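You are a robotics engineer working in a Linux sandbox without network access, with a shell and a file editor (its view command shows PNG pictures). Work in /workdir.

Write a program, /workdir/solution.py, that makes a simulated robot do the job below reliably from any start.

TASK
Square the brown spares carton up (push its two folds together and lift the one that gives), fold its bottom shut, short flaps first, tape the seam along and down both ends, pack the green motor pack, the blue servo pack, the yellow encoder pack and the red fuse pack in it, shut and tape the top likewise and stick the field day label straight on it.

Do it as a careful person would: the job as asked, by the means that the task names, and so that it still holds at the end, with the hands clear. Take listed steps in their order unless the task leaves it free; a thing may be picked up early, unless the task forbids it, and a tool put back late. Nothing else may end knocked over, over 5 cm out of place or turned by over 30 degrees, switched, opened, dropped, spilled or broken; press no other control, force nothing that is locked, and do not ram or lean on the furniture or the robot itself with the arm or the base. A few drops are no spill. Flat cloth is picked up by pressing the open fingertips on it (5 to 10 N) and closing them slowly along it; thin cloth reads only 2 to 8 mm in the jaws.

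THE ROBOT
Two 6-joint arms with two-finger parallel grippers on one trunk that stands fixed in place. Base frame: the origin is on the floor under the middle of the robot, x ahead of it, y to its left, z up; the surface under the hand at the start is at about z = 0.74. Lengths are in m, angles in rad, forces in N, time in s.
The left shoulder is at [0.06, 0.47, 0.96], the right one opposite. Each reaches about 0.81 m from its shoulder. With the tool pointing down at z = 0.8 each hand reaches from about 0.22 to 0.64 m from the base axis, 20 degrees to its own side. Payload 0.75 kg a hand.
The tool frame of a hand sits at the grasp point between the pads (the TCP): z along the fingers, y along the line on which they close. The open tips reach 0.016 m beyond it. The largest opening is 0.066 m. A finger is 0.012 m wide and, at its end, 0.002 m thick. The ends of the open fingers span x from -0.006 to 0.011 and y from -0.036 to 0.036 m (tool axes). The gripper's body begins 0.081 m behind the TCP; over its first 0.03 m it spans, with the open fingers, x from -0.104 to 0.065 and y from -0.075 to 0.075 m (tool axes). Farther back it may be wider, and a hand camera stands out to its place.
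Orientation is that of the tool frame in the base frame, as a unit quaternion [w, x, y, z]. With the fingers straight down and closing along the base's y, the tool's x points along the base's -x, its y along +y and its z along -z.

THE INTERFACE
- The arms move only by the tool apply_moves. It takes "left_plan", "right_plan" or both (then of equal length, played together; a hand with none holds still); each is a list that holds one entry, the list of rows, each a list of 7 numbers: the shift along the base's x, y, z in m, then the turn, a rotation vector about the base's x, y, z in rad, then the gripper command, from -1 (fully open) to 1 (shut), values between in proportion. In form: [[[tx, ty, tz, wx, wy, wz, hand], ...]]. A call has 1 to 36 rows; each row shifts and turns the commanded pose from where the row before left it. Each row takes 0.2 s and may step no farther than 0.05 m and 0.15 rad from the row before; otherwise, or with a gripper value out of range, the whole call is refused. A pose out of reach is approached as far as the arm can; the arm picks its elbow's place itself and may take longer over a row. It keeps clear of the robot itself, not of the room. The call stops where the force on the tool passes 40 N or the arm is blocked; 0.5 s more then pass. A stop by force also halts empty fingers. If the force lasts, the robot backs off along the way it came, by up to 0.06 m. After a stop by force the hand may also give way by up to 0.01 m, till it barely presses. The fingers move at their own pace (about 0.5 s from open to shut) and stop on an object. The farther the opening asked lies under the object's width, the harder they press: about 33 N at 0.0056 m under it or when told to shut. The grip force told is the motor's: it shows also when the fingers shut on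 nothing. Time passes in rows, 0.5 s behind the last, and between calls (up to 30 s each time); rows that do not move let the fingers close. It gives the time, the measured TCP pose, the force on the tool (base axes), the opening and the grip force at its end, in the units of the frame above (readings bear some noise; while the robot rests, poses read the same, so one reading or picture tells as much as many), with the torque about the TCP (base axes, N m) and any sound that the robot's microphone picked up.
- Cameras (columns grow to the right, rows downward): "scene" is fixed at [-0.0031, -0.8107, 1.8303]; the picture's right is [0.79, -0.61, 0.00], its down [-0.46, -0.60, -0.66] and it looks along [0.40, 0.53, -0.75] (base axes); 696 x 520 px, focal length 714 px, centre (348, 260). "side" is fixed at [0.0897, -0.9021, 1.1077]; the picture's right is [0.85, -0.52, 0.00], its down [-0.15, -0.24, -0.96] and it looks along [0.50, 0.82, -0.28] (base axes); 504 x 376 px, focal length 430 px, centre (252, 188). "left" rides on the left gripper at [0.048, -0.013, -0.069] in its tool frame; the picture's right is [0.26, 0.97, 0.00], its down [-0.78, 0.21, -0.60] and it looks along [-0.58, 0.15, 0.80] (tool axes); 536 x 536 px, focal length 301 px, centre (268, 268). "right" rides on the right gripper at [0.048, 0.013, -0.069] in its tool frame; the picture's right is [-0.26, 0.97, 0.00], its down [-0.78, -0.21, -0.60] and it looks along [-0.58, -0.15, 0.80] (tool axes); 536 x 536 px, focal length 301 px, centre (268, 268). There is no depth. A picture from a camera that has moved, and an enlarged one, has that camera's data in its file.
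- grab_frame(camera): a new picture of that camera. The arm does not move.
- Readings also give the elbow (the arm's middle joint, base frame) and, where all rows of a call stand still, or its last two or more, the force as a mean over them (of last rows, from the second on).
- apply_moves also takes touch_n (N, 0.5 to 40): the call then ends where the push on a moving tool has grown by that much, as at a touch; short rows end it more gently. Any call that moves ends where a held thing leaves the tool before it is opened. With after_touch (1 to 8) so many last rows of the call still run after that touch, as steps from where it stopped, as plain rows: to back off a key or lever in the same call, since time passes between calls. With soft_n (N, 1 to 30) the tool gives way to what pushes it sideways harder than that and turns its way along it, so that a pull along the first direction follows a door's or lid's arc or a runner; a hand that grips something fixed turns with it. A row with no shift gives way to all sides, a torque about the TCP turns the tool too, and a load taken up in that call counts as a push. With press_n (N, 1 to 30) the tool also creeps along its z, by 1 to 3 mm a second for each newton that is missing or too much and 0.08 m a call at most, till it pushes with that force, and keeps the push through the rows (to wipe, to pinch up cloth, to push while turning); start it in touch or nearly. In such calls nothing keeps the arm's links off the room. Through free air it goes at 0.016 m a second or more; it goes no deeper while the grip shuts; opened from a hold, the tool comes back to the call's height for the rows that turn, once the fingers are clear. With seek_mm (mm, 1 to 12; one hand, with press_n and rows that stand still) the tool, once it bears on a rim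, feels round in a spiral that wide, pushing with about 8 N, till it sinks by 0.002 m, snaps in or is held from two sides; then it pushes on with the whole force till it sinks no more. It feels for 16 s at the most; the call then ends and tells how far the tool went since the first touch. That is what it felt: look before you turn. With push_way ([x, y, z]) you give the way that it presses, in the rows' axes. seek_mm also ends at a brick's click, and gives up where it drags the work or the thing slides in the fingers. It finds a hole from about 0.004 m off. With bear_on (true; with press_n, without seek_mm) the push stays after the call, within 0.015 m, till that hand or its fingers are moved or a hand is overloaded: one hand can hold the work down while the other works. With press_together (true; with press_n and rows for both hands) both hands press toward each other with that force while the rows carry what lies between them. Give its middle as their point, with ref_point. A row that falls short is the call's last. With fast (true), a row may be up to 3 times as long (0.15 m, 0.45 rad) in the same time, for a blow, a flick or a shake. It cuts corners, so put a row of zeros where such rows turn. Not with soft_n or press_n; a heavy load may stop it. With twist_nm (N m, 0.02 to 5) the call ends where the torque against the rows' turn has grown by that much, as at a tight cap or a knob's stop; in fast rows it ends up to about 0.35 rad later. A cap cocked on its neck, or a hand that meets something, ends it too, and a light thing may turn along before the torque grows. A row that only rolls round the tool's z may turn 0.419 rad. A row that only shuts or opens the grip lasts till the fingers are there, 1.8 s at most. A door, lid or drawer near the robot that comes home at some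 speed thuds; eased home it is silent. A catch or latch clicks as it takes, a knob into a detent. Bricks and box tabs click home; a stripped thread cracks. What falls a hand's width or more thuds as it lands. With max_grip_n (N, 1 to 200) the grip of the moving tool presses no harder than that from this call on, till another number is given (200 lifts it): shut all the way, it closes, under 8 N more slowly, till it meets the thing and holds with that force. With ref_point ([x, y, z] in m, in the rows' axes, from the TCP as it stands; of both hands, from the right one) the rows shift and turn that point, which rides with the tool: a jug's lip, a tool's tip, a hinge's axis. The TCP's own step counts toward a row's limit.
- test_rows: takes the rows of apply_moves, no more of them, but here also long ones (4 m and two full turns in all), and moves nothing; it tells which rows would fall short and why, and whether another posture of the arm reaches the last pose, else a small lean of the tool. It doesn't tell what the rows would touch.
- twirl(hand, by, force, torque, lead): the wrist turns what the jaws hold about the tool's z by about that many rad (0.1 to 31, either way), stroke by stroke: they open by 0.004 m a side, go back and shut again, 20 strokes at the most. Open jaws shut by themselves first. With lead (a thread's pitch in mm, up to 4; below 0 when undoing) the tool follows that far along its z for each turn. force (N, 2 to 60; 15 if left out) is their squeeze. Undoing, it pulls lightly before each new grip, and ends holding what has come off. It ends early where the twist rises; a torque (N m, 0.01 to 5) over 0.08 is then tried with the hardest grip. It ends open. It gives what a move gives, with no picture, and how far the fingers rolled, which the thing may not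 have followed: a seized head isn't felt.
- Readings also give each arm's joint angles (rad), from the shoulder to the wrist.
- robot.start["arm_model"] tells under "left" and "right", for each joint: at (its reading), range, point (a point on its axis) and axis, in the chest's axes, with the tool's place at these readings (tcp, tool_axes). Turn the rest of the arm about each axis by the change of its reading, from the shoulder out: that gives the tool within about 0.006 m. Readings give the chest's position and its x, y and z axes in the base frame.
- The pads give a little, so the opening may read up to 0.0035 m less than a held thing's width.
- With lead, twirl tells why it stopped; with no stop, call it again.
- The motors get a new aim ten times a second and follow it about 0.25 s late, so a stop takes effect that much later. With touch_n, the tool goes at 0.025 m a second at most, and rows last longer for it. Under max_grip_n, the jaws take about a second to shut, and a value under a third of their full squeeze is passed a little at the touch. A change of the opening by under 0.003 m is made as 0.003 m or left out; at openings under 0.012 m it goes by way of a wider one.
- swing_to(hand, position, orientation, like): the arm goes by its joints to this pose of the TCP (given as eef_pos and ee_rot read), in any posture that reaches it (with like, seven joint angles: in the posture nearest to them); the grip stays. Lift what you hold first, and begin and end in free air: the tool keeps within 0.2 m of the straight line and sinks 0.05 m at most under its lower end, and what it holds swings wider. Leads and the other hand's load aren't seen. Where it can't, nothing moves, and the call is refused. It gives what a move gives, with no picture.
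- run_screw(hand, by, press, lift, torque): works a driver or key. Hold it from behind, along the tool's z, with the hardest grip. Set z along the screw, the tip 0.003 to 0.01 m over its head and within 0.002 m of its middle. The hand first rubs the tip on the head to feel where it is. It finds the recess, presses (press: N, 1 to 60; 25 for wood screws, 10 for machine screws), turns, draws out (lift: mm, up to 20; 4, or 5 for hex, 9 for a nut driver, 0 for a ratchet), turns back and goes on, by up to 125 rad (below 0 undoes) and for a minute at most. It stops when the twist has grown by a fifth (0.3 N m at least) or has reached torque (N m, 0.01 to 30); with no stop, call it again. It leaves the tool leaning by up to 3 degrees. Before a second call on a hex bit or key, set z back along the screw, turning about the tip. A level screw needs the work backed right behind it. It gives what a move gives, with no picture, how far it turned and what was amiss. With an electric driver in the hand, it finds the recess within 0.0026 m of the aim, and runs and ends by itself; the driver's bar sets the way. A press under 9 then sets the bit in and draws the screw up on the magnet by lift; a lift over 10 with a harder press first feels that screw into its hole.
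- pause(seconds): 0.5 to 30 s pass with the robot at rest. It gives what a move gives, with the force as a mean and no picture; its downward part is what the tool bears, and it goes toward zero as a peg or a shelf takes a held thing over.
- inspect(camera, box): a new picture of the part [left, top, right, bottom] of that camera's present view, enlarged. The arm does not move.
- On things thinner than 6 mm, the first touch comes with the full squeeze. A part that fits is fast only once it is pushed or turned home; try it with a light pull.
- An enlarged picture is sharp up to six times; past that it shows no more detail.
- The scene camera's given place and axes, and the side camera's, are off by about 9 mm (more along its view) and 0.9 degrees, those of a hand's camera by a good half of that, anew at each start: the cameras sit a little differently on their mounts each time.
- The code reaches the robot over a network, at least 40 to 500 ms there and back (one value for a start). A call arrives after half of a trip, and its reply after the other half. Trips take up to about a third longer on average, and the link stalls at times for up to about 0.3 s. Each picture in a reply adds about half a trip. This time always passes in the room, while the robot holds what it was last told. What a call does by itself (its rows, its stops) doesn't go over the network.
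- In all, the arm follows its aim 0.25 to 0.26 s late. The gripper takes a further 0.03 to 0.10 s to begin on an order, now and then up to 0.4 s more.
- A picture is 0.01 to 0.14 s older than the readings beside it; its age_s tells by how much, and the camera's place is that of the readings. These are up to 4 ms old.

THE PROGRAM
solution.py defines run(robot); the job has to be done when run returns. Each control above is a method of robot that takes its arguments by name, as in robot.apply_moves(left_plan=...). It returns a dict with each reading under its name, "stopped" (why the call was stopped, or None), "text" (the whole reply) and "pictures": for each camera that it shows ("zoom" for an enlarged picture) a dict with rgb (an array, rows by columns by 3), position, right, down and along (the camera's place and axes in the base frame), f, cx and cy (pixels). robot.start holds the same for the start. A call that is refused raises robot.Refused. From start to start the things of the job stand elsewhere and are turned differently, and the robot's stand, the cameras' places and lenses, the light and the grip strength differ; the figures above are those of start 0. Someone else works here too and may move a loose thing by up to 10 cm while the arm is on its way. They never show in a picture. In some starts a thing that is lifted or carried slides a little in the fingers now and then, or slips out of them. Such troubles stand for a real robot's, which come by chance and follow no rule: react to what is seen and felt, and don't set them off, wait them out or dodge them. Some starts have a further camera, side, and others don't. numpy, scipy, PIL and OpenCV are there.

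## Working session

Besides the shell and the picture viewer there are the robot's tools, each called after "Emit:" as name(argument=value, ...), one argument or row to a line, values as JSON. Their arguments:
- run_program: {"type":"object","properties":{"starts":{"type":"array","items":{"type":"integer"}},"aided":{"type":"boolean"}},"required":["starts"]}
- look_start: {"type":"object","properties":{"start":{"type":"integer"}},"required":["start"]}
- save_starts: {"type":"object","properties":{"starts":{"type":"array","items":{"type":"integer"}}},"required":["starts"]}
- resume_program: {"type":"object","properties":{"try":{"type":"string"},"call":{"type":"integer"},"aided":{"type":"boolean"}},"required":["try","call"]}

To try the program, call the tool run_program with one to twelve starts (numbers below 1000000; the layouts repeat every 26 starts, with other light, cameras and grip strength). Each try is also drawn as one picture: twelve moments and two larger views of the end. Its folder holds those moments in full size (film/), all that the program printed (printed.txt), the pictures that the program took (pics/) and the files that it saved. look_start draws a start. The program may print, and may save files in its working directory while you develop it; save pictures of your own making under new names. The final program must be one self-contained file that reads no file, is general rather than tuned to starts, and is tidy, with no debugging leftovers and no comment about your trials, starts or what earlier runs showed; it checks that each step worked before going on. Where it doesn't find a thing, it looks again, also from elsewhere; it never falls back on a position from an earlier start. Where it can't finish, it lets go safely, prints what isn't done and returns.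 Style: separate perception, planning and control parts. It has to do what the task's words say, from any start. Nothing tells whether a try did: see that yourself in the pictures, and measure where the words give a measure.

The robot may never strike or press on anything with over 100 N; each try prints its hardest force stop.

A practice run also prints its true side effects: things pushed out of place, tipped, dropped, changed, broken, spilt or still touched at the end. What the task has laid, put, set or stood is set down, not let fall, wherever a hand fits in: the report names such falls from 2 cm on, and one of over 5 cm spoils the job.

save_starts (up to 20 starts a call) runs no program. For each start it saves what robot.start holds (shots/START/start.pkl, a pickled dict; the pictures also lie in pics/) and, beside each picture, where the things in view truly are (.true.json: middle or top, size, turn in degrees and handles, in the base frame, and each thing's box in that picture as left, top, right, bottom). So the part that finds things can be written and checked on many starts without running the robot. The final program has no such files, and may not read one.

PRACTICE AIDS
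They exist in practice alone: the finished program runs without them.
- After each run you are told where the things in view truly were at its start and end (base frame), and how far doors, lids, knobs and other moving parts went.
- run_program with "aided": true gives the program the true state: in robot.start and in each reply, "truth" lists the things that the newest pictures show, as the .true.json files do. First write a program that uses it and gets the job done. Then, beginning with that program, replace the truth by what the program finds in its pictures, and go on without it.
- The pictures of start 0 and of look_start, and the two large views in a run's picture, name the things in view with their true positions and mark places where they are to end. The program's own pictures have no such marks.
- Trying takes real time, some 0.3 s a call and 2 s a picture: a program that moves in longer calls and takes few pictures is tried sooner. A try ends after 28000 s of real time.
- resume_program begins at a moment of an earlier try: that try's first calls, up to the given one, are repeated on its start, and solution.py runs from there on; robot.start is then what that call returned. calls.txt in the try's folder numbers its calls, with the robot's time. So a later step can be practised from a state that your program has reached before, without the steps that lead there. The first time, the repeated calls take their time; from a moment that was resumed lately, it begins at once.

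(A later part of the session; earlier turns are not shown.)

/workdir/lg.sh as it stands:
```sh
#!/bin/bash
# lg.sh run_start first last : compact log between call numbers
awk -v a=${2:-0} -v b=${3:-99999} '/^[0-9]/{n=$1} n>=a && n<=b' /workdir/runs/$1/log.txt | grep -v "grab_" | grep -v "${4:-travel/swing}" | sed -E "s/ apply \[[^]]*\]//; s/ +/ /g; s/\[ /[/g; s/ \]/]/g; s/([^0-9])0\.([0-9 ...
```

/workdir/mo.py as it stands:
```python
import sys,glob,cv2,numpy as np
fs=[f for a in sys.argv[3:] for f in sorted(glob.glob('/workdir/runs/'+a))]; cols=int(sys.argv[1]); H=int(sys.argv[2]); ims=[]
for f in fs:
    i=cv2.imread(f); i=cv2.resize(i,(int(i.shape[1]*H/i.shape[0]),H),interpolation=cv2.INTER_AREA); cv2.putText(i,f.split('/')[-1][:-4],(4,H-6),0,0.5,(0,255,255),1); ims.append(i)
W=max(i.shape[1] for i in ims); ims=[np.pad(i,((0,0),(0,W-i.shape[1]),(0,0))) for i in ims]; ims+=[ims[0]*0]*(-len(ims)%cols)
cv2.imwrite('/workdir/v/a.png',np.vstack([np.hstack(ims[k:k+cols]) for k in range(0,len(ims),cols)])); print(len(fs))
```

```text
truly, parts that move: brown spares carton back bottom flap turns from 90 (shut) to 0 (open) degrees: 0 at the start, -2.3 to 90.5 on the way, 89.8 at the end; brown spares carton back wall turns from 90 (shut) to 0 (open) degrees: 178 at the start, 45 to 178 on the way, 89.4 at the end; brown spares carton right bottom flap turns from 90 (shut) to 0 (open) degrees: -0 at the start, -0 to 154.7 on the way, 89.7 at the end; brown spares carton right wall turns from 90 (shut) to 0 (open) degrees: 2 at the start, 2 to 135 on the way, 90.6 at the end; brown spares carton front bottom flap turns from 90 (shut) to 0 (open) degrees: 0 at the start, -0.1 to 90.4 on the way, 89.9 at the end; brown spares carton back top flap turns from 90 (shut) to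 0 (open) degrees: 0 at the start, -116.9 to 22.7 on the way, 5.1 at the end; brown spares carton left bottom flap turns from 90 (shut) to 0 (open) degrees: 0 at the start, 0 to 147.1 on the way, 89.7 at the end; brown spares carton left wall turns from 90 (shut) to 0 (open) degrees: 2 at the start, 2 to 135 on the way, 90.6 at the end
Trouble in folding its long top flaps: stopped in row 25 (right hand): the force on the tool passed its limit at 45 N (the readings are from after the stop); the commanded pose is now the measured one.
Trouble in folding its long top flaps: there is no room or no reach to fold a flap.
Trouble in folding its long top flaps: stopped in row 11 (left hand): the arm was blocked; the commanded pose is now the measured one.
Trouble in folding its long top flaps: stopped in row 12 (left hand): the arm was blocked; the commanded pose is now the measured one.
Trouble in folding its long top flaps: stopped in row 16 (right hand): the force on the tool passed its limit at 41 N (the readings are from after the stop); the commanded pose is now the measured one.
FAILED at 14 704

start 5: the program ran to its end; ended at 900 s after 464 calls; force stops 0; side effects: none; picture: runs/085_start5/film.png
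truly, at the start (base frame, m): brown spares carton middle [0.435, -0.276, 0.742], turned -90.0 degrees; green motor pack middle [0.366, -0.109, 0.76], turned -2.0 degrees; brown spares carton inside top [0.39, -0.276, 0.818], turned -90.0 degrees; blue servo pack middle [0.394, -0.002, 0.757], turned 76.0 degrees; yellow encoder pack middle [0.46, 0.115, 0.759], turned 63.0 degrees; red fuse pack middle [0.351, 0.148, 0.752], turned 47.0 degrees; field day label middle [0.635, -0.144, 0.815], turned -86.0 degrees; brown spares carton front bottom flap middle [0.346, -0.276, 0.742], turned to 0.0 degrees (shut 90.0, open 0.0); brown spares carton back bottom flap middle [0.346, -0.426, 0.751], turned to 0.0 degrees (shut 90.0, open 0.0); brown spares carton left bottom flap middle [0.35, -0.241, 0.748], turned to 0.0 degrees (shut 90.0, open 0.0); brown spares carton right bottom flap middle [0.35, -0.461, 0.744], turned to -0.0 degrees (shut 90.0, open 0.0); brown spares carton back wall middle [0.434, -0.426, 0.751], turned to 178.0 degrees (shut 90.0, open 0.0); brown spares carton left wall middle [0.435, -0.241, 0.748], turned to 2.0 degrees (shut 90.0, open 0.0); brown spares carton right wall middle [0.434, -0.461, 0.744], turned to 2.0 degrees (shut 90.0, open 0.0); brown spares carton front top flap middle [0.523, -0.276, 0.742], turned to 0.0 degrees (shut 90.0, open 0.0); brown spares carton left top flap middle [0.52, -0.241, 0.748], turned to 0.0 degrees (shut 90.0, open 0.0)
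truly, at the end (base frame, m): brown spares carton middle [0.289, -0.279, 0.866], turned -40.0 degrees; green motor pack middle [0.535, 0.343, 0.76], turned 165.0 degrees; brown spares carton inside top [0.339, -0.221, 0.911], turned -40.0 degrees; blue servo pack middle [0.396, 0.362, 0.757], turned 163.0 degrees; yellow encoder pack middle [0.478, 0.241, 0.759], turned 152.0 degrees; red fuse pack middle [0.361, 0.259, 0.752], turned 145.0 degrees; field day label middle [0.635, -0.144, 0.815], turned -86.0 degrees; brown spares carton front bottom flap middle [0.306, -0.26, 0.946], turned to 42.0 degrees (shut 90.0, open 0.0); brown spares carton back bottom flap middle [0.385, -0.172, 0.954], turned to 14.2 degrees (shut 90.0, open 0.0); brown spares carton left bottom flap middle [0.283, -0.175, 0.914], turned to 88.1 degrees (shut 90.0, open 0.0); brown spares carton left wall middle [0.255, -0.15, 0.866], turned to 88.3 degrees (shut 90.0, open 0.0); brown spares carton right bottom flap middle [0.397, -0.269, 0.916], turned to 85.1 degrees (shut 90.0, open 0.0); brown spares carton back wall middle [0.391, -0.164, 0.866], turned to 91.7 degrees (shut 90.0, open 0.0); brown spares carton right wall middle [0.426, -0.294, 0.866], turned to 88.3 degrees (shut 90.0, open 0.0); brown spares carton left top flap middle [0.255, -0.15, 0.782], turned to 0.0 degrees (shut 90.0, open 0.0); brown spares carton back top flap middle [0.391, -0.165, 0.778], turned to 0.6 degrees (shut 90.0, open 0.0)
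truly, parts that move: brown spares carton front bottom flap turns from 90 (shut) to 0 (open) degrees: 0 at the start, 0 to 75.1 on the way, 42 at the end; brown spares carton back bottom flap turns from 90 (shut) to 0 (open) degrees: 0 at the start, -2.6 to 29.5 on the way, 14.2 at the end; brown spares carton left bottom flap turns from 90 (shut) to 0 (open) degrees: 0 at the start, 0 to 146.7 on the way, 88.1 at the end; brown spares carton right bottom flap turns from 90 (shut) to 0 (open) degrees: -0 at the start, -0 to 140.8 on the way, 85.1 at the end; brown spares carton back wall turns from 90 (shut) to 0 (open) degrees: 178 at the start, 45 to 178 on the way, 91.7 at the end; brown spares carton left wall turns from 90 (shut) to 0 (open) degrees: 2 at the start, 2 to 135 on the way, 88.3 at the end; brown spares carton right wall turns from 90 (shut) to 0 (open) degrees: 2 at the start, 2 to 135 on the way, 88.3 at the end; brown spares carton front top flap turns from 90 (shut) to 0 (open) degrees: 0 at the start, 0 to 1.7 on the way, 1 at the end
Trouble in making room: stopped in row 5 (right hand): the held thing left the tool; the commanded pose is now the measured one.
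Trouble in folding its long bottom flaps: a long flap doesn't stay down.
Trouble in folding its long bottom flaps: a long flap doesn't stay down.
Trouble in folding its long bottom flaps: a long flap doesn't stay down.
Trouble in folding its long bottom flaps: a long flap doesn't stay down.
Trouble in folding its long bottom flaps: a long flap doesn't stay down.

start 6: the program ran to its end; ended at 1295 s after 728 calls; force stops 0; side effects: none; picture: runs/085_start6/film.png
truly, at the start (base frame, m): brown spares carton middle [0.426, -0.277, 0.742], turned -113.0 degrees; green motor pack middle [0.315, -0.064, 0.76], turned -116.0 degrees; brown spares carton inside top [0.385, -0.26, 0.818], turned -113.0 degrees; blue servo pack middle [0.445, 0.026, 0.757], turned -83.0 degrees; yellow encoder pack middle [0.34, 0.073, 0.759], turned -14.0 degrees; red fuse pack middle [0.351, 0.211, 0.752], turned 48.0 degrees; field day label middle [0.564, -0.006, 0.815], turned -91.0 degrees; brown spares carton back wall middle [0.368, -0.415, 0.751], turned to 178.0 degrees (shut 90.0, open 0.0); brown spares carton back top flap middle [0.45, -0.45, 0.751], turned to 0.0 degrees (shut 90.0, open 0.0); brown spares carton front top flap middle [0.508, -0.311, 0.742], turned to 0.0 degrees (shut 90.0, open 0.0); brown spares carton left wall middle [0.439, -0.245, 0.748], turned to 2.0 degrees (shut 90.0, open 0.0); brown spares carton right wall middle [0.354, -0.448, 0.744], turned to 2.0 degrees (shut 90.0, open 0.0); brown spares carton left top flap middle [0.518, -0.278, 0.748], turned to 0.0 degrees (shut 90.0, open 0.0); brown spares carton right top flap middle [0.433, -0.481, 0.744], turned to -0.0 degrees (shut 90.0, open 0.0); brown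 spares carton back bottom flap middle [0.286, -0.381, 0.751], turned to 0.0 degrees (shut 90.0, open 0.0); label feeder middle [0.601, -0.007, 0.777], turned -91.0 degrees
truly, at the end (base frame, m): brown spares carton middle [0.397, 0.184, 0.792], turned -92.0 degrees; green motor pack middle [0.354, 0.178, 0.767], turned -91.0 degrees; brown spares carton inside top [0.32, 0.186, 0.748], turned -92.0 degrees; blue servo pack middle [0.287, 0.182, 0.76], turned 89.0 degrees; yellow encoder pack middle [0.291, 0.18, 0.796], turned 179.0 degrees; red fuse pack middle [0.361, 0.179, 0.799], turned 179.0 degrees; field day label middle [0.288, 0.186, 0.846], turned 0.0 degrees; brown spares carton left top flap middle [0.324, 0.256, 0.836], turned to 94.0 degrees (shut 90.0, open 0.0); brown spares carton left wall middle [0.323, 0.295, 0.792], turned to 87.5 degrees (shut 90.0, open 0.0); brown spares carton front top flap middle [0.359, 0.185, 0.843], turned to 90.3 degrees (shut 90.0, open 0.0); brown spares carton back top flap middle [0.281, 0.181, 0.843], turned to 90.4 degrees (shut 90.0, open 0.0); brown spares carton left bottom flap middle [0.324, 0.256, 0.745], turned to 89.7 degrees (shut 90.0, open 0.0); brown spares carton back wall middle [0.243, 0.182, 0.792], turned to 92.5 degrees (shut 90.0, open 0.0); brown spares carton right top flap middle [0.316, 0.109, 0.836], turned to 94.1 degrees (shut 90.0, open 0.0); brown spares carton front bottom flap middle [0.359, 0.185, 0.742], turned to 90.0 degrees (shut 90.0, open 0.0); brown spares carton back bottom flap middle [0.281, 0.181, 0.742], turned to 90.0 degrees (shut 90.0, open 0.0)
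truly, parts that move: brown spares carton back wall turns from 90 (shut) to 0 (open) degrees: 178 at the start, 45 to 178 on the way, 92.5 at the end; brown spares carton back top flap turns from 90 (shut) to 0 (open) degrees: 0 at the start, -115 to 90.4 on the way, 90.4 at the end; brown spares carton front top flap turns from 90 (shut) to 0 (open) degrees: 0 at the start, -120 to 90.4 on the way, 90.3 at the end; brown spares carton left wall turns from 90 (shut) to 0 (open) degrees: 2 at the start, 2 to 135 on the way, 87.5 at the end; brown spares carton right wall turns from 90 (shut) to 0 (open) degrees: 2 at the start, 2 to 135 on the way, 87.5 at the end; brown spares carton left top flap turns from 90 (shut) to 0 (open) degrees: 0 at the start, 0 to 155.6 on the way, 94 at the end; brown spares carton right top flap turns from 90 (shut) to 0 (open) degrees: -0 at the start, -0.1 to 155.5 on the way, 94.1 at the end; brown spares carton back bottom flap turns from 90 (shut) to 0 (open) degrees: 0 at the start, -1.9 to 90.6 on the way, 90 at the end
done 728 1294.3

start 7: the program ran to its end; ended at 1244 s after 695 calls; force stops 0; side effects: none; picture: runs/085_start7/film.png
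truly, at the start (base frame, m): brown spares carton middle [0.471, -0.182, 0.742], turned -105.0 degrees; green motor pack middle [0.359, -0.016, 0.76], turned -7.0 degrees; brown spares carton inside top [0.428, -0.17, 0.818], turned -105.0 degrees; blue servo pack middle [0.505, 0.034, 0.757], turned -89.0 degrees; yellow encoder pack middle [0.52, 0.161, 0.759], turned 88.0 degrees; red fuse pack middle [0.367, 0.078, 0.752], turned -173.0 degrees; field day label middle [0.611, 0.081, 0.815], turned -119.0 degrees; brown spares carton front bottom flap middle [0.385, -0.159, 0.742], turned to 0.0 degrees (shut 90.0, open 0.0); brown spares carton left bottom flap middle [0.398, -0.126, 0.748], turned to 0.0 degrees (shut 90.0, open 0.0); brown spares carton back bottom flap middle [0.346, -0.303, 0.751], turned to 0.0 degrees (shut 90.0, open 0.0); brown spares carton left wall middle [0.48, -0.148, 0.748], turned to 2.0 degrees (shut 90.0, open 0.0); brown spares carton back wall middle [0.432, -0.327, 0.751], turned to 178.0 degrees (shut 90.0, open 0.0); brown spares carton right bottom flap middle [0.341, -0.338, 0.744], turned to -0.0 degrees (shut 90.0, open 0.0); brown spares carton right wall middle [0.422, -0.361, 0.744], turned to 2.0 degrees (shut 90.0, open 0.0); brown spares carton left top flap middle [0.562, -0.17, 0.748], turned to 0.0 degrees (shut 90.0, open 0.0); brown spares carton front top flap middle [0.557, -0.205, 0.742], turned to 0.0 degrees (shut 90.0, open 0.0)
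truly, at the end (base frame, m): brown spares carton middle [0.455, -0.143, 0.792], turned -61.0 degrees; green motor pack middle [0.419, -0.166, 0.767], turned -60.0 degrees; brown spares carton inside top [0.387, -0.18, 0.748], turned -61.0 degrees; blue servo pack middle [0.359, -0.201, 0.76], turned 120.0 degrees; yellow encoder pack middle [0.352, -0.204, 0.796], turned 29.0 degrees; red fuse pack middle [0.424, -0.165, 0.799], turned 29.0 degrees; field day label middle [0.36, -0.201, 0.845], turned -149.0 degrees; brown spares carton right top flap middle [0.423, -0.248, 0.836], turned to 94.2 degrees (shut 90.0, open 0.0); brown spares carton back top flap middle [0.357, -0.204, 0.843], turned to 90.4 degrees (shut 90.0, open 0.0); brown spares carton back wall middle [0.323, -0.223, 0.792], turned to 92.5 degrees (shut 90.0, open 0.0); brown spares carton right wall middle [0.443, -0.281, 0.792], turned to 87.5 degrees (shut 90.0, open 0.0); brown spares carton front top flap middle [0.421, -0.162, 0.843], turned to 90.4 degrees (shut 90.0, open 0.0); brown spares carton left top flap middle [0.355, -0.118, 0.836], turned to 94.1 degrees (shut 90.0, open 0.0); brown spares carton right bottom flap middle [0.423, -0.248, 0.745], turned to 89.7 degrees (shut 90.0, open 0.0); brown spares carton back bottom flap middle [0.357, -0.204, 0.742], turned to 90.0 degrees (shut 90.0, open 0.0); brown spares carton left wall middle [0.335, -0.085, 0.792], turned to 87.5 degrees (shut 90.0, open 0.0)
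truly, parts that move: brown spares carton front bottom flap turns from 90 (shut) to 0 (open) degrees: 0 at the start, 0 to 90.3 on the way, 90 at the end; brown spares carton left bottom flap turns from 90 (shut) to 0 (open) degrees: 0 at the start, 0 to 148 on the way, 89.7 at the end; brown spares carton back bottom flap turns from 90 (shut) to 0 (open) degrees: 0 at the start, -2.4 to 90.3 on the way, 90 at the end; brown spares carton left wall turns from 90 (shut) to 0 (open) degrees: 2 at the start, 2 to 135 on the way, 87.5 at the end; brown spares carton back wall turns from 90 (shut) to 0 (open) degrees: 178 at the start, 45 to 178 on the way, 92.5 at the end; brown spares carton right bottom flap turns from 90 (shut) to 0 (open) degrees: -0 at the start, -0 to 145.3 on the way, 89.7 at the end; brown spares carton right wall turns from 90 (shut) to 0 (open) degrees: 2 at the start, 2 to 135 on the way, 87.5 at the end; brown spares carton left top flap turns from 90 (shut) to 0 (open) degrees: 0 at the start, 0 to 155.4 on the way, 94.1 at the end
Trouble in making room: the hand doesn't get down to the green pack.
Trouble in packing the red pack: stopped in row 4 (right hand): the held thing left the tool; the commanded pose is now the measured one.
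Trouble in sticking the label on: there is no room or no reach to take the label and stick it on.
done 695 1243.9

start 9: the program ran to its end; ended at 1157 s after 736 calls; force stops 0; side effects: none; picture: runs/085_start9/film.png
truly, at the start (base frame, m): brown spares carton middle [0.47, -0.275, 0.742], turned -90.0 degrees; green motor pack middle [0.338, 0.01, 0.76], turned -12.0 degrees; brown spares carton inside top [0.425, -0.275, 0.818], turned -90.0 degrees; blue servo pack middle [0.452, -0.125, 0.757], turned -175.0 degrees; yellow encoder pack middle [0.337, -0.09, 0.759], turned 120.0 degrees; red fuse pack middle [0.369, 0.132, 0.752], turned -57.0 degrees; field day label middle [0.575, -0.03, 0.815], turned -90.0 degrees; brown spares carton back bottom flap middle [0.381, -0.425, 0.751], turned to 0.0 degrees (shut 90.0, open 0.0); brown spares carton back wall middle [0.47, -0.425, 0.751], turned to 178.0 degrees (shut 90.0, open 0.0); brown spares carton right bottom flap middle [0.385, -0.46, 0.744], turned to -0.0 degrees (shut 90.0, open 0.0); brown spares carton front bottom flap middle [0.381, -0.275, 0.742], turned to 0.0 degrees (shut 90.0, open 0.0); brown spares carton right wall middle [0.47, -0.46, 0.744], turned to 2.0 degrees (shut 90.0, open 0.0); brown spares carton left bottom flap middle [0.385, -0.24, 0.748], turned to 0.0 degrees (shut 90.0, open 0.0); brown spares carton left wall middle [0.47, -0.24, 0.748], turned to 2.0 degrees (shut 90.0, open 0.0); brown spares carton back top flap middle [0.559, -0.425, 0.751], turned to 0.0 degrees (shut 90.0, open 0.0); brown spares carton right top flap middle [0.555, -0.46, 0.744], turned to -0.0 degrees (shut 90.0, open 0.0)
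truly, at the end (base frame, m): brown spares carton middle [0.404, -0.179, 0.792], turned -63.0 degrees; green motor pack middle [0.367, -0.203, 0.767], turned 117.0 degrees; brown spares carton inside top [0.336, -0.214, 0.748], turned -63.0 degrees; blue servo pack middle [0.307, -0.233, 0.76], turned 120.0 degrees; yellow encoder pack middle [0.309, -0.232, 0.796], turned -152.0 degrees; red fuse pack middle [0.369, -0.198, 0.799], turned 28.0 degrees; field day label middle [0.575, -0.03, 0.815], turned -90.0 degrees; red tape gun middle [0.39, -0.636, 0.767], turned 100.0 degrees; brown spares carton right top flap middle [0.369, -0.283, 0.837], turned to 93.6 degrees (shut 90.0, open 0.0); brown spares carton right wall middle [0.388, -0.316, 0.792], turned to 87.5 degrees (shut 90.0, open 0.0); brown spares carton back top flap middle [0.293, -0.243, 0.871], turned to 43.2 degrees (shut 90.0, open 0.0); brown spares carton front top flap middle [0.382, -0.19, 0.873], turned to 38.9 degrees (shut 90.0, open 0.0); brown spares carton right bottom flap middle [0.369, -0.283, 0.745], turned to 89.7 degrees (shut 90.0, open 0.0); parcel tape roll middle [0.58, 0.18, 0.764], turned 90.0 degrees; parcel tape roll middle [0.42, -0.87, 0.764], turned 90.0 degrees; brown spares carton back wall middle [0.27, -0.255, 0.792], turned to 92.5 degrees (shut 90.0, open 0.0)
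truly, parts that move: brown spares carton back bottom flap turns from 90 (shut) to 0 (open) degrees: 0 at the start, -2.4 to 90.4 on the way, 90 at the end; brown spares carton back wall turns from 90 (shut) to 0 (open) degrees: 178 at the start, 45 to 178 on the way, 92.5 at the end; brown spares carton right bottom flap turns from 90 (shut) to 0 (open) degrees: -0 at the start, -0.2 to 144.9 on the way, 89.7 at the end; brown spares carton front bottom flap turns from 90 (shut) to 0 (open) degrees: 0 at the start, -0.1 to 90.4 on the way, 90 at the end; brown spares carton right wall turns from 90 (shut) to 0 (open) degrees: 2 at the start, 2 to 135 on the way, 87.5 at the end; brown spares carton left bottom flap turns from 90 (shut) to 0 (open) degrees: 0 at the start, 0 to 147.7 on the way, 89.7 at the end; brown spares carton left wall turns from 90 (shut) to 0 (open) degrees: 2 at the start, 2 to 135 on the way, 87.5 at the end; brown spares carton back top flap turns from 90 (shut) to 0 (open) degrees: 0 at the start, -115.6 to 90.4 on the way, 43.2 at the end
Trouble in packing the blue pack: stopped in row 5 (right hand): the held thing left the tool; the commanded pose is now the measured one.
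Trouble in packing the yellow pack: the jaws missed the yellow pack.
Trouble in packing the yellow pack: stopped in row 5 (left hand): the held thing left the tool; the commanded pose is now the measured one.
Trouble in folding its long top flaps: a hand is held up on its way.
Trouble in folding its long top flaps: a long flap doesn't stay down.
Trouble in taping its top: stopped in row 20 (right hand): the held thing left the tool; the commanded pose is now the measured one.
```

```bash
cd /workdir; X="travel/swing\|travel/set_jaws\|inspe\|grab_\|settle\|swing/\|/swing"; for s in 0 1 5; do echo "== $s"; n=$(grep "STEP 4" runs/085_start$s/log.txt | awk '{print $NF}'); W=250 ./lg.sh 085_start$s $n $((n+48)) "$X" | head -24; done
```

```text
== 0
# STEP 4 folding its short bottom flaps 188
196 303s g/bend/reach |l p[.322 -.055 .986] e[1 1 4] f[1 0 2] g40 |r p[.471 -.303 .984] e[0 -2 1] f[0 0 0] g40
198 311s fold_short/g/bend |l p[.362 -.094 .902] e[15 3 4] f[9 -10 2] g40 |r p[.445 -.248 .921] e[-1 12 22] f[-4 7 27] g40
199 pause {'seconds': 10} 322s g/bend/pause |l p[.362 -.093 .902] e[16 4 4] f[10 -11 4] g40 |r p[.445 -.248 .921] e[-1 12 23] f[-4 7 26] g40
200 325s fold_short/g/bend |l p[.348 -.1 1.044] e[-1 0 1] f[-3 7 -2] g40 |r p[.446 -.258 1.042] e[1 -2 -1] f[0 0 -2] g40
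# find_carton carton(.397 -.176 33.2) inv [90. 90. 1. 1.] .1s TRUE in [.392, -.173, .911] y-58.0 tNone bb=0 bw=91 fb=0 ft=0 lb=89 lt=0 lw=88 rb=78 rw=88
# STEP 5 folding its long bottom flaps 207
215 341s g/bend/reach |l p[.47 -.069 .987] e[3 1 4] f[0 -2 1] g0 |r p[.27 -.195 .987] e[1 -2 0] f[0 -1 1] g0
218 346s fold_long/g/bend STOP=stopped in row 15 (left hand): the arm was blocked;  |l p[.461 -.071 .969] e[76 53 34] f[-1 4 -1] g0 |r p[.338 -.155 .986] e[-13 -14 49] f[1 -1 5] g0 || stopped in row 15 (left hand): the arm was blocked; the commanded 
# TROUBLE stopped in row 15 (left hand): the arm was blocked; 
220 348s rec/recover/withdraw |l p[.443 -.063 1.041] e[-5 -8 16] f[0 -1 -2] g0
221 swing {'hand': 'left'} 348s withdraw/take_over/jump |l p[.444 -.063 1.042] e[-4 -8 17] f[1 -1 0] g0
222 350s rec/recover/withdraw |r p[.347 -.167 1.035] e[2 -1 4] f[1 1 -2] g0
223 swing {'hand': 'right'} 351s withdraw/take_over/jump |r p[.347 -.167 1.035] e[2 -1 4] f[1 0 0] g0
# find_carton carton(.382 -.393 -13.8) inv [73. 4. 9. 86.] .2s TRUE in [.471, -.409, .819] y-105.0 tNone fb=10 ft=1 lb=87 lt=1 lw=87 rt=1 rw=87
236 swing {'hand': 'left'} 363s withdraw/take_over/jump |l p[.276 .052 1.097] e[-2 1 -2] f[1 1 -1] g66
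== 1
# STEP 4 folding its short bottom flaps 188
196 323s g/bend/reach |l p[.329 -.041 .978] e[-2 -2 0] f[1 1 2] g40 |r p[.51 -.274 .982] e[1 0 0] f[8 2 1] g40
199 332s fold_short/g/bend |l p[.372 -.084 .904] e[2 5 0] f[0 0 3] g40 |r p[.483 -.233 .919] e[6 -4 15] f[1 4 18] g40
200 333s fold_short/g/bend |l p[.373 -.082 .905] e[8 2 6] f[6 -6 1] g40 |r p[.484 -.232 .919] e[4 2 21] f[-1 6 19] g40
201 pause {'seconds': 10} 344s g/bend/pause |l p[.374 -.081 .904] e[8 3 6] f[7 -8 4] g40 |r p[.484 -.233 .918] e[4 1 20] f[-2 5 20] g40
202 347s fold_short/g/bend |l p[.366 -.087 1.045] e[-1 -1 3] f[-4 8 -3] g40 |r p[.479 -.231 1.045] e[0 1 2] f[-4 -1 -1] g40
# find_carton carton(.422 -.156 38.7) inv [90. 90. -1. 2.] .1s TRUE in [.419, -.151, .911] y-51.0 tNone bb=0 bt=0 bw=92 fb=0 lb=94 lt=0 lw=87 rb=94 rw=87
# STEP 5 folding its long bottom flaps 209
217 367s g/bend/reach |l p[.48 -.043 .985] e[-2 1 2] f[0 -1 2] g0 |r p[.296 -.186 .986] e[0 0 -1] f[0 0 2] g0
219 372s fold_long/g/bend |l p[.413 -.101 .932] e[8 5 -3] f[2 -2 11] g0 |r p[.373 -.128 .934] e[0 -2 -3] f[-1 -3 10] g0
220 pause {'seconds': 8} 381s g/bend/pause |l p[.413 -.102 .931] e[8 4 -3] f[1 1 12] g0 |r p[.373 -.127 .934] e[0 -2 -3] f[-1 -2 12] g0
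221 384s fold_long/g/bend |l p[.437 -.082 1.039] e[2 0 -3] f[1 0 -3] g0 |r p[.344 -.149 1.044] e[1 0 -1] f[1 1 -1] g0
# find_carton carton(.431 -.153 46.9) inv [90. 90. 54. 67.] .1s TRUE in [.428, -.149, .911] y-43.0 tNone bb=52 bt=1 bw=91 fb=52 lb=90 lt=0 lw=88 rb=88 rw=88
# STEP 6 taping its bottom 228
230 swing {'hand': 'left'} 395s withdraw/take_over/jump |l p[.294 .068 1.093] e[1 2 0] f[0 0 0] g66
231 swing {'hand': 'right'} 396s withdraw/take_over/jump |r p[.287 -.272 1.171] e[-1 0 2] f[0 0 0] g66
233 swing {'hand': 'left'} 397s withdraw/take_over/jump |l p[.294 .068 1.093] e[0 0 0] f[0 0 0] g66
234 swing {'hand': 'right'} 398s withdraw/take_over/jump |r p[.287 -.272 1.171] e[0 0 0] f[0 1 1] g66
236 swing {'hand': 'left'} 399s withdraw/take_over/jump |l p[.294 .068 1.093] e[0 0 0] f[0 0 0] g66
== 5
# STEP 4 folding its short bottom flaps 226
234 452s g/bend/reach |l p[.318 -.057 .984] e[-3 -1 2] f[0 0 2] g40 |r p[.472 -.304 .985] e[1 -2 2] f[0 0 1] g40
237 463s fold_short/g/bend |l p[.365 -.094 .905] e[18 5 6] f[9 -9 1] g40 |r p[.445 -.248 .923] e[0 13 24] f[-2 8 30] g40
238 pause {'seconds': 10} 474s g/bend/pause |l p[.362 -.094 .904] e[16 5 6] f[8 -10 5] g39 |r p[.447 -.252 .921] e[1 9 23] f[-3 7 27] g40
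239 477s fold_short/g/bend |l p[.346 -.1 1.044] e[-2 1 1] f[-4 8 -4] g40 |r p[.445 -.258 1.044] e[1 0 1] f[1 0 -2] g40
# find_carton carton(.392 -.182 35.2) inv [90. 90. -1. 0.] .1s TRUE in [.389, -.176, .911] y-56.0 tNone bb=0 bw=92 fb=1 ft=1 lb=88 lt=0 lw=87 rb=84 rw=87
# STEP 5 folding its long bottom flaps 246
254 500s g/carry/reach |l p[.311 -.068 .86] e[1 -3 0] f[1 -1 1] g45 |r p[.475 -.298 .861] e[1 0 2] f[1 0 2] g45
257 505s slide/g/carry |l p[.322 -.085 .858] e[-1 -2 9] f[-10 16 2] g45 |r p[.462 -.29 .848] e[1 -10 -1] f[9 -11 -2] g45
258 508s slide/g/carry |l p[.339 -.078 .856] e[-1 -2 7] f[-6 10 0] g45 |r p[.46 -.294 .848] e[0 -10 -2] f[10 -10 -2] g45
259 509s slide/g/carry |l p[.339 -.078 .856] e[0 -2 9] f[-6 11 2] g45 |r p[.461 -.295 .848] e[1 -11 0] f[6 -12 1] g45
260 513s slide/g/carry |l p[.319 -.044 1.017] e[-1 -3 -3] f[0 0 -2] g45 |r p[.478 -.321 1.019] e[-2 -2 0] f[1 0 -2] g45
# find_carton carton(.402 -.179 34.3) inv [90. 90. -0. -1.] .1s TRUE in [.397, -.172, .911] y-57.0 tNone bb=0 bw=92 fb=1 ft=1 lb=88 lt=0 lw=87 rb=84 rw=87
```

```bash
cd /workdir && ls runs/085_start0/ | tr '\n' ' '; python3 mo.py 2 520 "084_start15/s_*k19*" "084_start15/s_*k9*" "085_start0/s_*"
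```

```text
calls.txt f_050_find_pack.pkl f_065_find_pack.pkl f_068_find_pack.pkl f_082_find_pack.pkl f_084_find_pack.pkl f_100_find_pack.pkl f_104_find_pack.pkl f_119_find_pack.pkl f_132_find_sleeve.pkl f_136_find_sleeve.pkl f_164_find_sleeve.pkl f_187_find_carton.pkl f_206_find_carton.pkl f_234_find_carton.pkl film film.png log.txt pics printed.txt s_188_c.png s_207_c.png s_219_fail.png s_235_fail.png s_238_fail.png s_241_fail.png s_244_fail.png solution.py state_00_0.pkl state_01_100.pkl state_01_119.pkl state_01_48.pkl state_01_65.pkl state_01_82.pkl state_02_132.pkl state_02_136.pkl state_03_164.pkl state_04_188.pkl state_05_207.pkl state_05_223.pkl state_05_237.pkl state_05_240.pkl state_05_243.pkl 9
```

View /workdir/v/a.png

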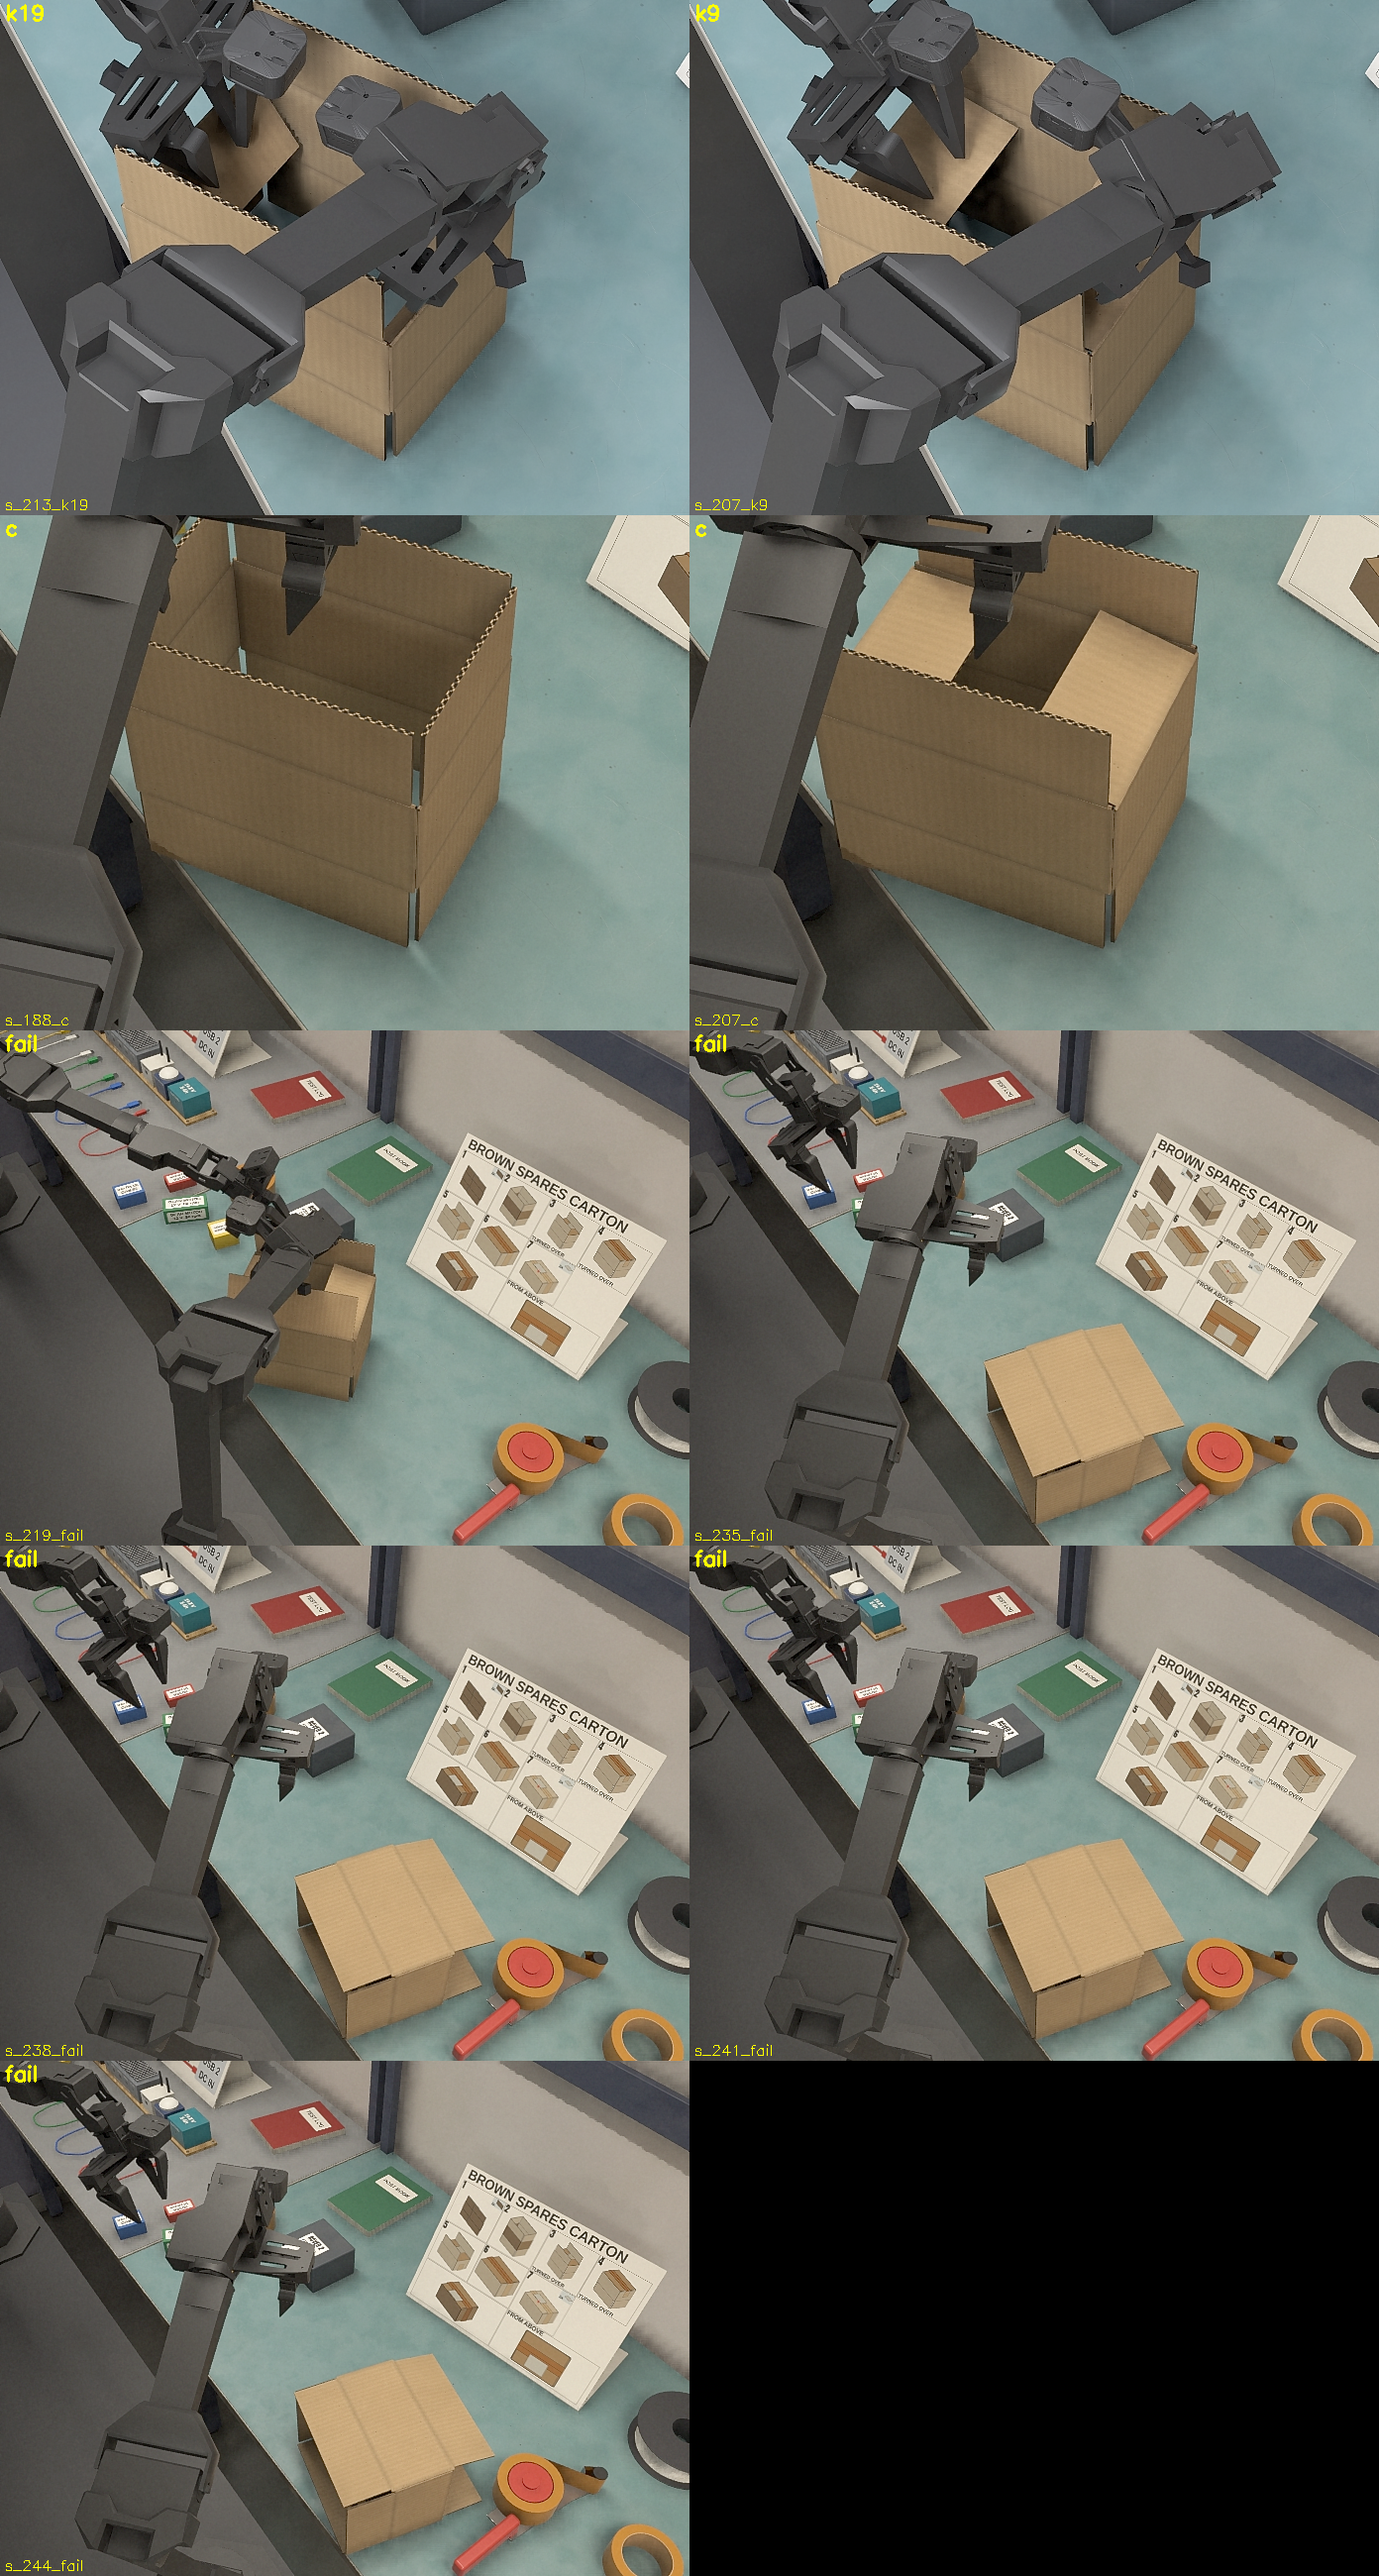

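```bash
cd /workdir && X="travel/swing\|travel/set_jaws\|inspe\|grab_\|settle\|swing/\|/swing\|take_over"; for s in 2 4; do echo "== $s"; grep "STEP" runs/085_start$s/log.txt | tr '\n' ' ' | sed 's/# STEP//g' | cut -c1-900; echo; done; n=$(grep "STEP 11" runs/085_start2/log.txt | awk '{print $NF}'); W=230 ./lg.sh 085_start2 $n $((n+40)) "$X" | head -30; n=$(grep "STEP 9 " runs/085_start4/log.txt | awk '{print $NF}'); W=200 ./lg.sh 085_start4 $n $((n+140)) "$X\|/take/\|/reach" | head -50
```

```text
== 2
 0 finding the things 0  1 making room 48  2 squaring the carton up 116  3 standing it bottom up 147  4 folding its short bottom flaps 172  5 folding its long bottom flaps 192  6 taping its bottom 212  7 turning it over 292  8 opening its top wide 318  9 packing the green pack 338  10 packing the blue pack 377  11 packing the yellow pack 420 

== 4
 0 finding the things 0  1 making room 48  2 squaring the carton up 188  3 standing it bottom up 219  4 folding its short bottom flaps 244  5 folding its long bottom flaps 264  6 taping its bottom 283  7 turning it over 363  8 opening its top wide 412  9 packing the green pack 432  10 packing the blue pack 472  11 packing the yellow pack 512  12 packing the red pack 548  13 folding its short top flaps 588  14 folding its long top flaps 609 

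420 712s attempt/pack/lower |r p[.4 -.202 .937] e[-1 0 -4] f[0 1 -3] g55
# STEP 11 packing the yellow pack 420
# find_pack yellow block(.465 .268 45.1) h.038 .2s 
424 718s hand_over/take/reach |l p[.469 .27 .81] e[1 0 2] f[0 0 2] g66
426 720s pack/hand_over/take |l p[.464 .268 .778] e[-1 0 -1] f[1 0 2] g66
427 721s hand_over/take/set_jaws |l p[.464 .268 .777] e[-1 0 -1] f[0 0 4] g47
428 723s pack/hand_over/take |l p[.473 .278 .865] e[0 2 -2] f[1 0 -4] g47
430 731s put/lower/reach |l p[.357 .022 .81] e[1 2 2] f[0 0 0] g47
433 734s hand_over/put/lower |l p[.359 .021 .778] e[-1 1 0] f[-4 4 3] g47
434 735s hand_over/put/lower |l p[.361 .02 .778] e[1 0 0] f[0 -1 -2] g47
435 736s put/lower/set_jaws |l p[.361 .019 .778] e[1 0 0] f[-1 2 -1] g57
436 738s hand_over/put/lower |l p[.35 .022 .866] e[2 0 -1] f[0 -1 -2] g57
# find_pack yellow block(.361 .020 168.9) h.038 .2s 
# find_carton carton(.392 -.182 27.9) up [-5. 2. -67. -67.] .2s TRUE in [.388, -.178, .748] y-62.0 tNone bb=90 bt=-65 bw=90 ft=-69 lb=89 lt=0 lw=89 rt=0 rw=89
# find_pack yellow block(.359 .021 -11.2) h.038 .2s 
449 754s pack/take/reach |r p[.35 .021 .809] e[1 -2 2] f[0 2 2] g66
452 757s attempt/pack/take |r p[.357 .022 .778] e[0 0 0] f[-4 -6 1] g66
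453 759s pack/take/set_jaws |r p[.358 .024 .779] e[1 2 1] f[0 0 5] g47
454 761s attempt/pack/take |r p[.33 .026 .859] e[-2 0 -6] f[1 0 -3] g47
457 768s pack/lower/reach |r p[.352 -.203 .845] e[-1 -1 -3] f[-1 -1 -1] g47
459 770s attempt/pack/lower |r p[.369 -.195 .829] e[8 3 10] f[0 -2 13] g47
# TROUBLE the pack doesn't get down to its place
# STEP 9 packing the green pack 432
# find_pack green block(.379 .239 -35.5) h.040 .2s 
439 845s pack/hand_over/take |l p[.378 .239 .78] e[-1 -1 0] f[-2 2 2] g66
441 849s pack/hand_over/take |l p[.368 .247 .868] e[-1 1 -1] f[0 0 -5] g42
446 858s hand_over/put/lower |l p[.341 .04 .781] e[1 0 1] f[-4 4 4] g42
447 859s hand_over/put/lower |l p[.342 .038 .78] e[2 -1 0] f[1 0 -2] g42
448 860s put/lower/set_jaws |l p[.343 .037 .781] e[3 -3 1] f[1 -1 -2] g52
449 862s hand_over/put/lower |l p[.343 .05 .868] e[1 -2 -1] f[0 0 -3] g52
# find_pack green block(.343 .039 78.4) h.040 .2s 
# find_carton carton(.399 -.179 27.3) up [31. 1. -70. -70.] .1s TRUE in [.392, -.174, .748] y-64.0 tNone bb=90 bt=-67 bw=92 ft=-71 lb=89 lt=0 lw=87 rt=0 rw=87
# find_pack green block(.346 .042 -101.5) h.040 .2s 
463 882s attempt/pack/take |r p[.346 .044 .787] e[0 2 6] f[-2 -5 1] g66
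465 885s attempt/pack/take |r p[.343 .029 .863] e[0 -1 -7] f[1 1 -4] g42
469 894s attempt/pack/lower |r p[.423 -.168 .795] e[2 -1 5] f[-5 -4 10] g42
470 895s attempt/pack/lower |r p[.424 -.167 .796] e[3 0 5] f[-1 0 -2] g42
471 897s pack/lower/set_jaws |r p[.424 -.166 .797] e[3 1 6] f[0 0 0] g52
472 899s attempt/pack/lower |r p[.409 -.2 .947] e[2 -1 0] f[0 0 -2] g52
# STEP 10 packing the blue pack 472
# find_pack blue block(.483 .300 -22.1) h.034 .2s 
478 907s pack/hand_over/take |l p[.484 .298 .775] e[1 -3 1] f[-2 1 2] g66
480 911s pack/hand_over/take |l p[.47 .306 .862] e[-1 1 -1] f[1 0 -3] g45
484 918s hand_over/put/lower |l p[.341 .019 .777] e[1 -1 3] f[-3 4 5] g45
485 919s hand_over/put/lower |l p[.342 .018 .777] e[2 -2 2] f[-1 0 -2] g45
486 920s put/lower/set_jaws |l p[.344 .017 .777] e[3 -3 3] f[0 0 0] g55
487 922s hand_over/put/lower |l p[.328 .021 .863] e[0 -2 -1] f[1 -1 -2] g55
# find_pack blue block(.341 .018 167.2) h.034 .2s 
# find_carton carton(.402 -.176 27.0) up [24. 1. -67. -69.] .2s TRUE in [.395, -.171, .748] y-64.0 tNone bb=90 bt=-67 bw=92 ft=-71 lb=89 lt=0 lw=87 rt=0 rw=87
# find_pack blue block(.342 .019 167.3) h.034 .2s 
502 945s attempt/pack/take |r p[.343 .017 .772] e[1 -3 -2] f[-3 -4 2] g66
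504 949s attempt/pack/take |r p[.332 .023 .859] e[1 0 -5] f[1 1 -4] g45
509 963s attempt/pack/lower |r p[.379 -.19 .795] e[3 -1 10] f[-6 -6 23] g45
510 964s attempt/pack/lower |r p[.38 -.188 .795] e[3 1 10] f[-3 -2 0] g45
511 965s pack/lower/set_jaws |r p[.38 -.187 .795] e[4 2 11] f[-4 -3 3] g54
512 968s attempt/pack/lower |r p[.411 -.196 .94] e[0 0 -1] f[0 1 -2] g55
# STEP 11 packing the yellow pack 512
# find_pack yellow block(.453 .124 81.9) h.038 .2s 
517 975s pack/hand_over/take |l p[.454 .123 .781] e[1 -1 3] f[-3 2 1] g66
519 979s pack/hand_over/take |l p[.455 .137 .866] e[1 1 -1] f[0 0 -4] g47
522 987s hand_over/put/lower |l p[.339 .018 .782] e[-1 -2 4] f[-3 5 5] g47
523 988s hand_over/put/lower |l p[.341 .016 .783] e[1 -4 5] f[-1 0 -3] g47
524 989s put/lower/set_jaws |l p[.342 .016 .784] e[2 -4 6] f[2 -3 -2] g57
525 991s hand_over/put/lower |l p[.326 .02 .867] e[-2 -2 0] f[1 -1 -3] g57
# find_pack yellow block(.341 .017 167.5) h.038 .2s 
# find_carton carton(.405 -.173 27.3) up [26. 1. -70. -68.] .2s TRUE in [.399, -.167, .748] y-64.0 tNone bb=90 bt=-67 bw=92 ft=-71 lb=89 lt=0 lw=87 rt=0 rw=87
# find_pack yellow block(.344 .018 167.8) h.038 .2s 
539 1012s attempt/pack/take |r p[.345 .017 .779] e[1 -1 1] f[-1 0 1] g66
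541 1016s attempt/pack/take |r p[.332 .02 .863] e[1 -1 -4] f[0 2 -4] g47
545 1024s attempt/pack/lower |r p[.375 -.189 .819] e[0 -1 0] f[0 0 5] g47
546 1025s attempt/pack/lower |r p[.379 -.187 .822] e[4 1 3] f[-1 -1 -2] g47
547 1026s pack/lower/set_jaws |r p[.38 -.186 .823] e[5 2 4] f[0 0 -1] g57
```

```bash
cd /workdir && X="travel/swing\|travel/set_jaws\|inspe\|grab_\|settle\|swing/\|/swing\|take_over"; W=200 ./lg.sh 085_start2 459 480 "$X" | head -14; ls runs/085_start2/s_*fail* runs/085_start2/pics | tail -n +1 | tr '\n' ' ' | cut -c1-200; echo; ls runs/085_start2/pics | wc -l;  ls runs/085_start4/pics | grep png | tail -70 | tr '\n' ' '; ls runs/085_start2/f_4[3-5]* runs/085_start4/f_5[0-9]*carton*
```

```text
459 770s attempt/pack/lower |r p[.369 -.195 .829] e[8 3 10] f[0 -2 13] g47
# TROUBLE the pack doesn't get down to its place
462 775s rec/recover/withdraw |r p[.36 -.198 1.029] e[-2 1 -5] f[0 0 -4] g47
466 781s put/lower/reach |r p[.35 .023 .808] e[1 0 1] f[0 1 1] g47
468 784s set_down/put/lower |r p[.355 .027 .789] e[-2 5 11] f[-6 -8 15] g47
# TROUBLE the pack doesn't get down to its place
# find_carton carton(.395 -.206 25.6) up [-5. -13. -69. -65.] .1s TRUE in [.389, -.201, .748] y-65.0 tNone bb=90 bt=-65 bw=90 ft=-68 lt=0 lw=89 rb=89 rt=0 rw=89
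# find_pack yellow None .2s 
runs/085_start2/s_460_fail.png runs/085_start2/s_497_fail.png runs/085_start2/s_535_fail.png runs/085_start2/s_573_fail.png runs/085_start2/s_610_fail.png  runs/085_start2/pics: 000_left.json 000_left

324
412_scene.png 423_left.png 426_right.png 427_zoom.png 435_left.png 436_right.png 437_scene.png 449_left.png 452_right.png 453_zoom.png 459_left.png 460_right.png 461_scene.png 470_left.png 473_right.png 474_zoom.png 476_left.png 493_left.png 496_left.png 498_right.png 501_right.png 518_left.png 532_left.png 535_left.png 538_right.png 541_right.png 559_left.png 571_left.png 574_left.png 577_right.png 581_right.png 597_left.png 610_left.png 614_left.png 617_right.png 621_right.png 641_left.png 642_right.png 643_scene.png 652_left.png 655_right.png 656_zoom.png 661_left.png 662_right.png 663_scene.png 668_scene.png 676_left.png 677_right.png 678_scene.png 681_left.png 684_right.png 685_scene.png 692_left.png 693_right.png 694_scene.png 703_left.png 706_right.png 707_zoom.png 712_left.png 713_right.png 714_scene.png 719_scene.png 726_left.png 727_right.png 728_scene.png 733_scene.png 740_left.png 741_right.png 742_scene.png 747_scene.png runs/085_start2/f_437_find_pack.pkl
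runs/085_start2/f_443_find_carton.pkl
runs/085_start2/f_447_find_pack.pkl
runs/085_start4/f_532_find_carton.pkl
runs/085_start4/f_570_find_carton.pkl
```

```bash
cd /workdir && python3 mo.py 4 340 "085_start2/s_460_fail*" "085_start2/s_497_fail*" "085_start4/pics/49[36]_left.png" "085_start4/pics/53[25]_left.png" "085_start4/pics/538_right.png" "085_start4/pics/57[47]_*.png"  "085_start4/pics/614_left.png" "085_start4/s_609*"
```

```text
11
```

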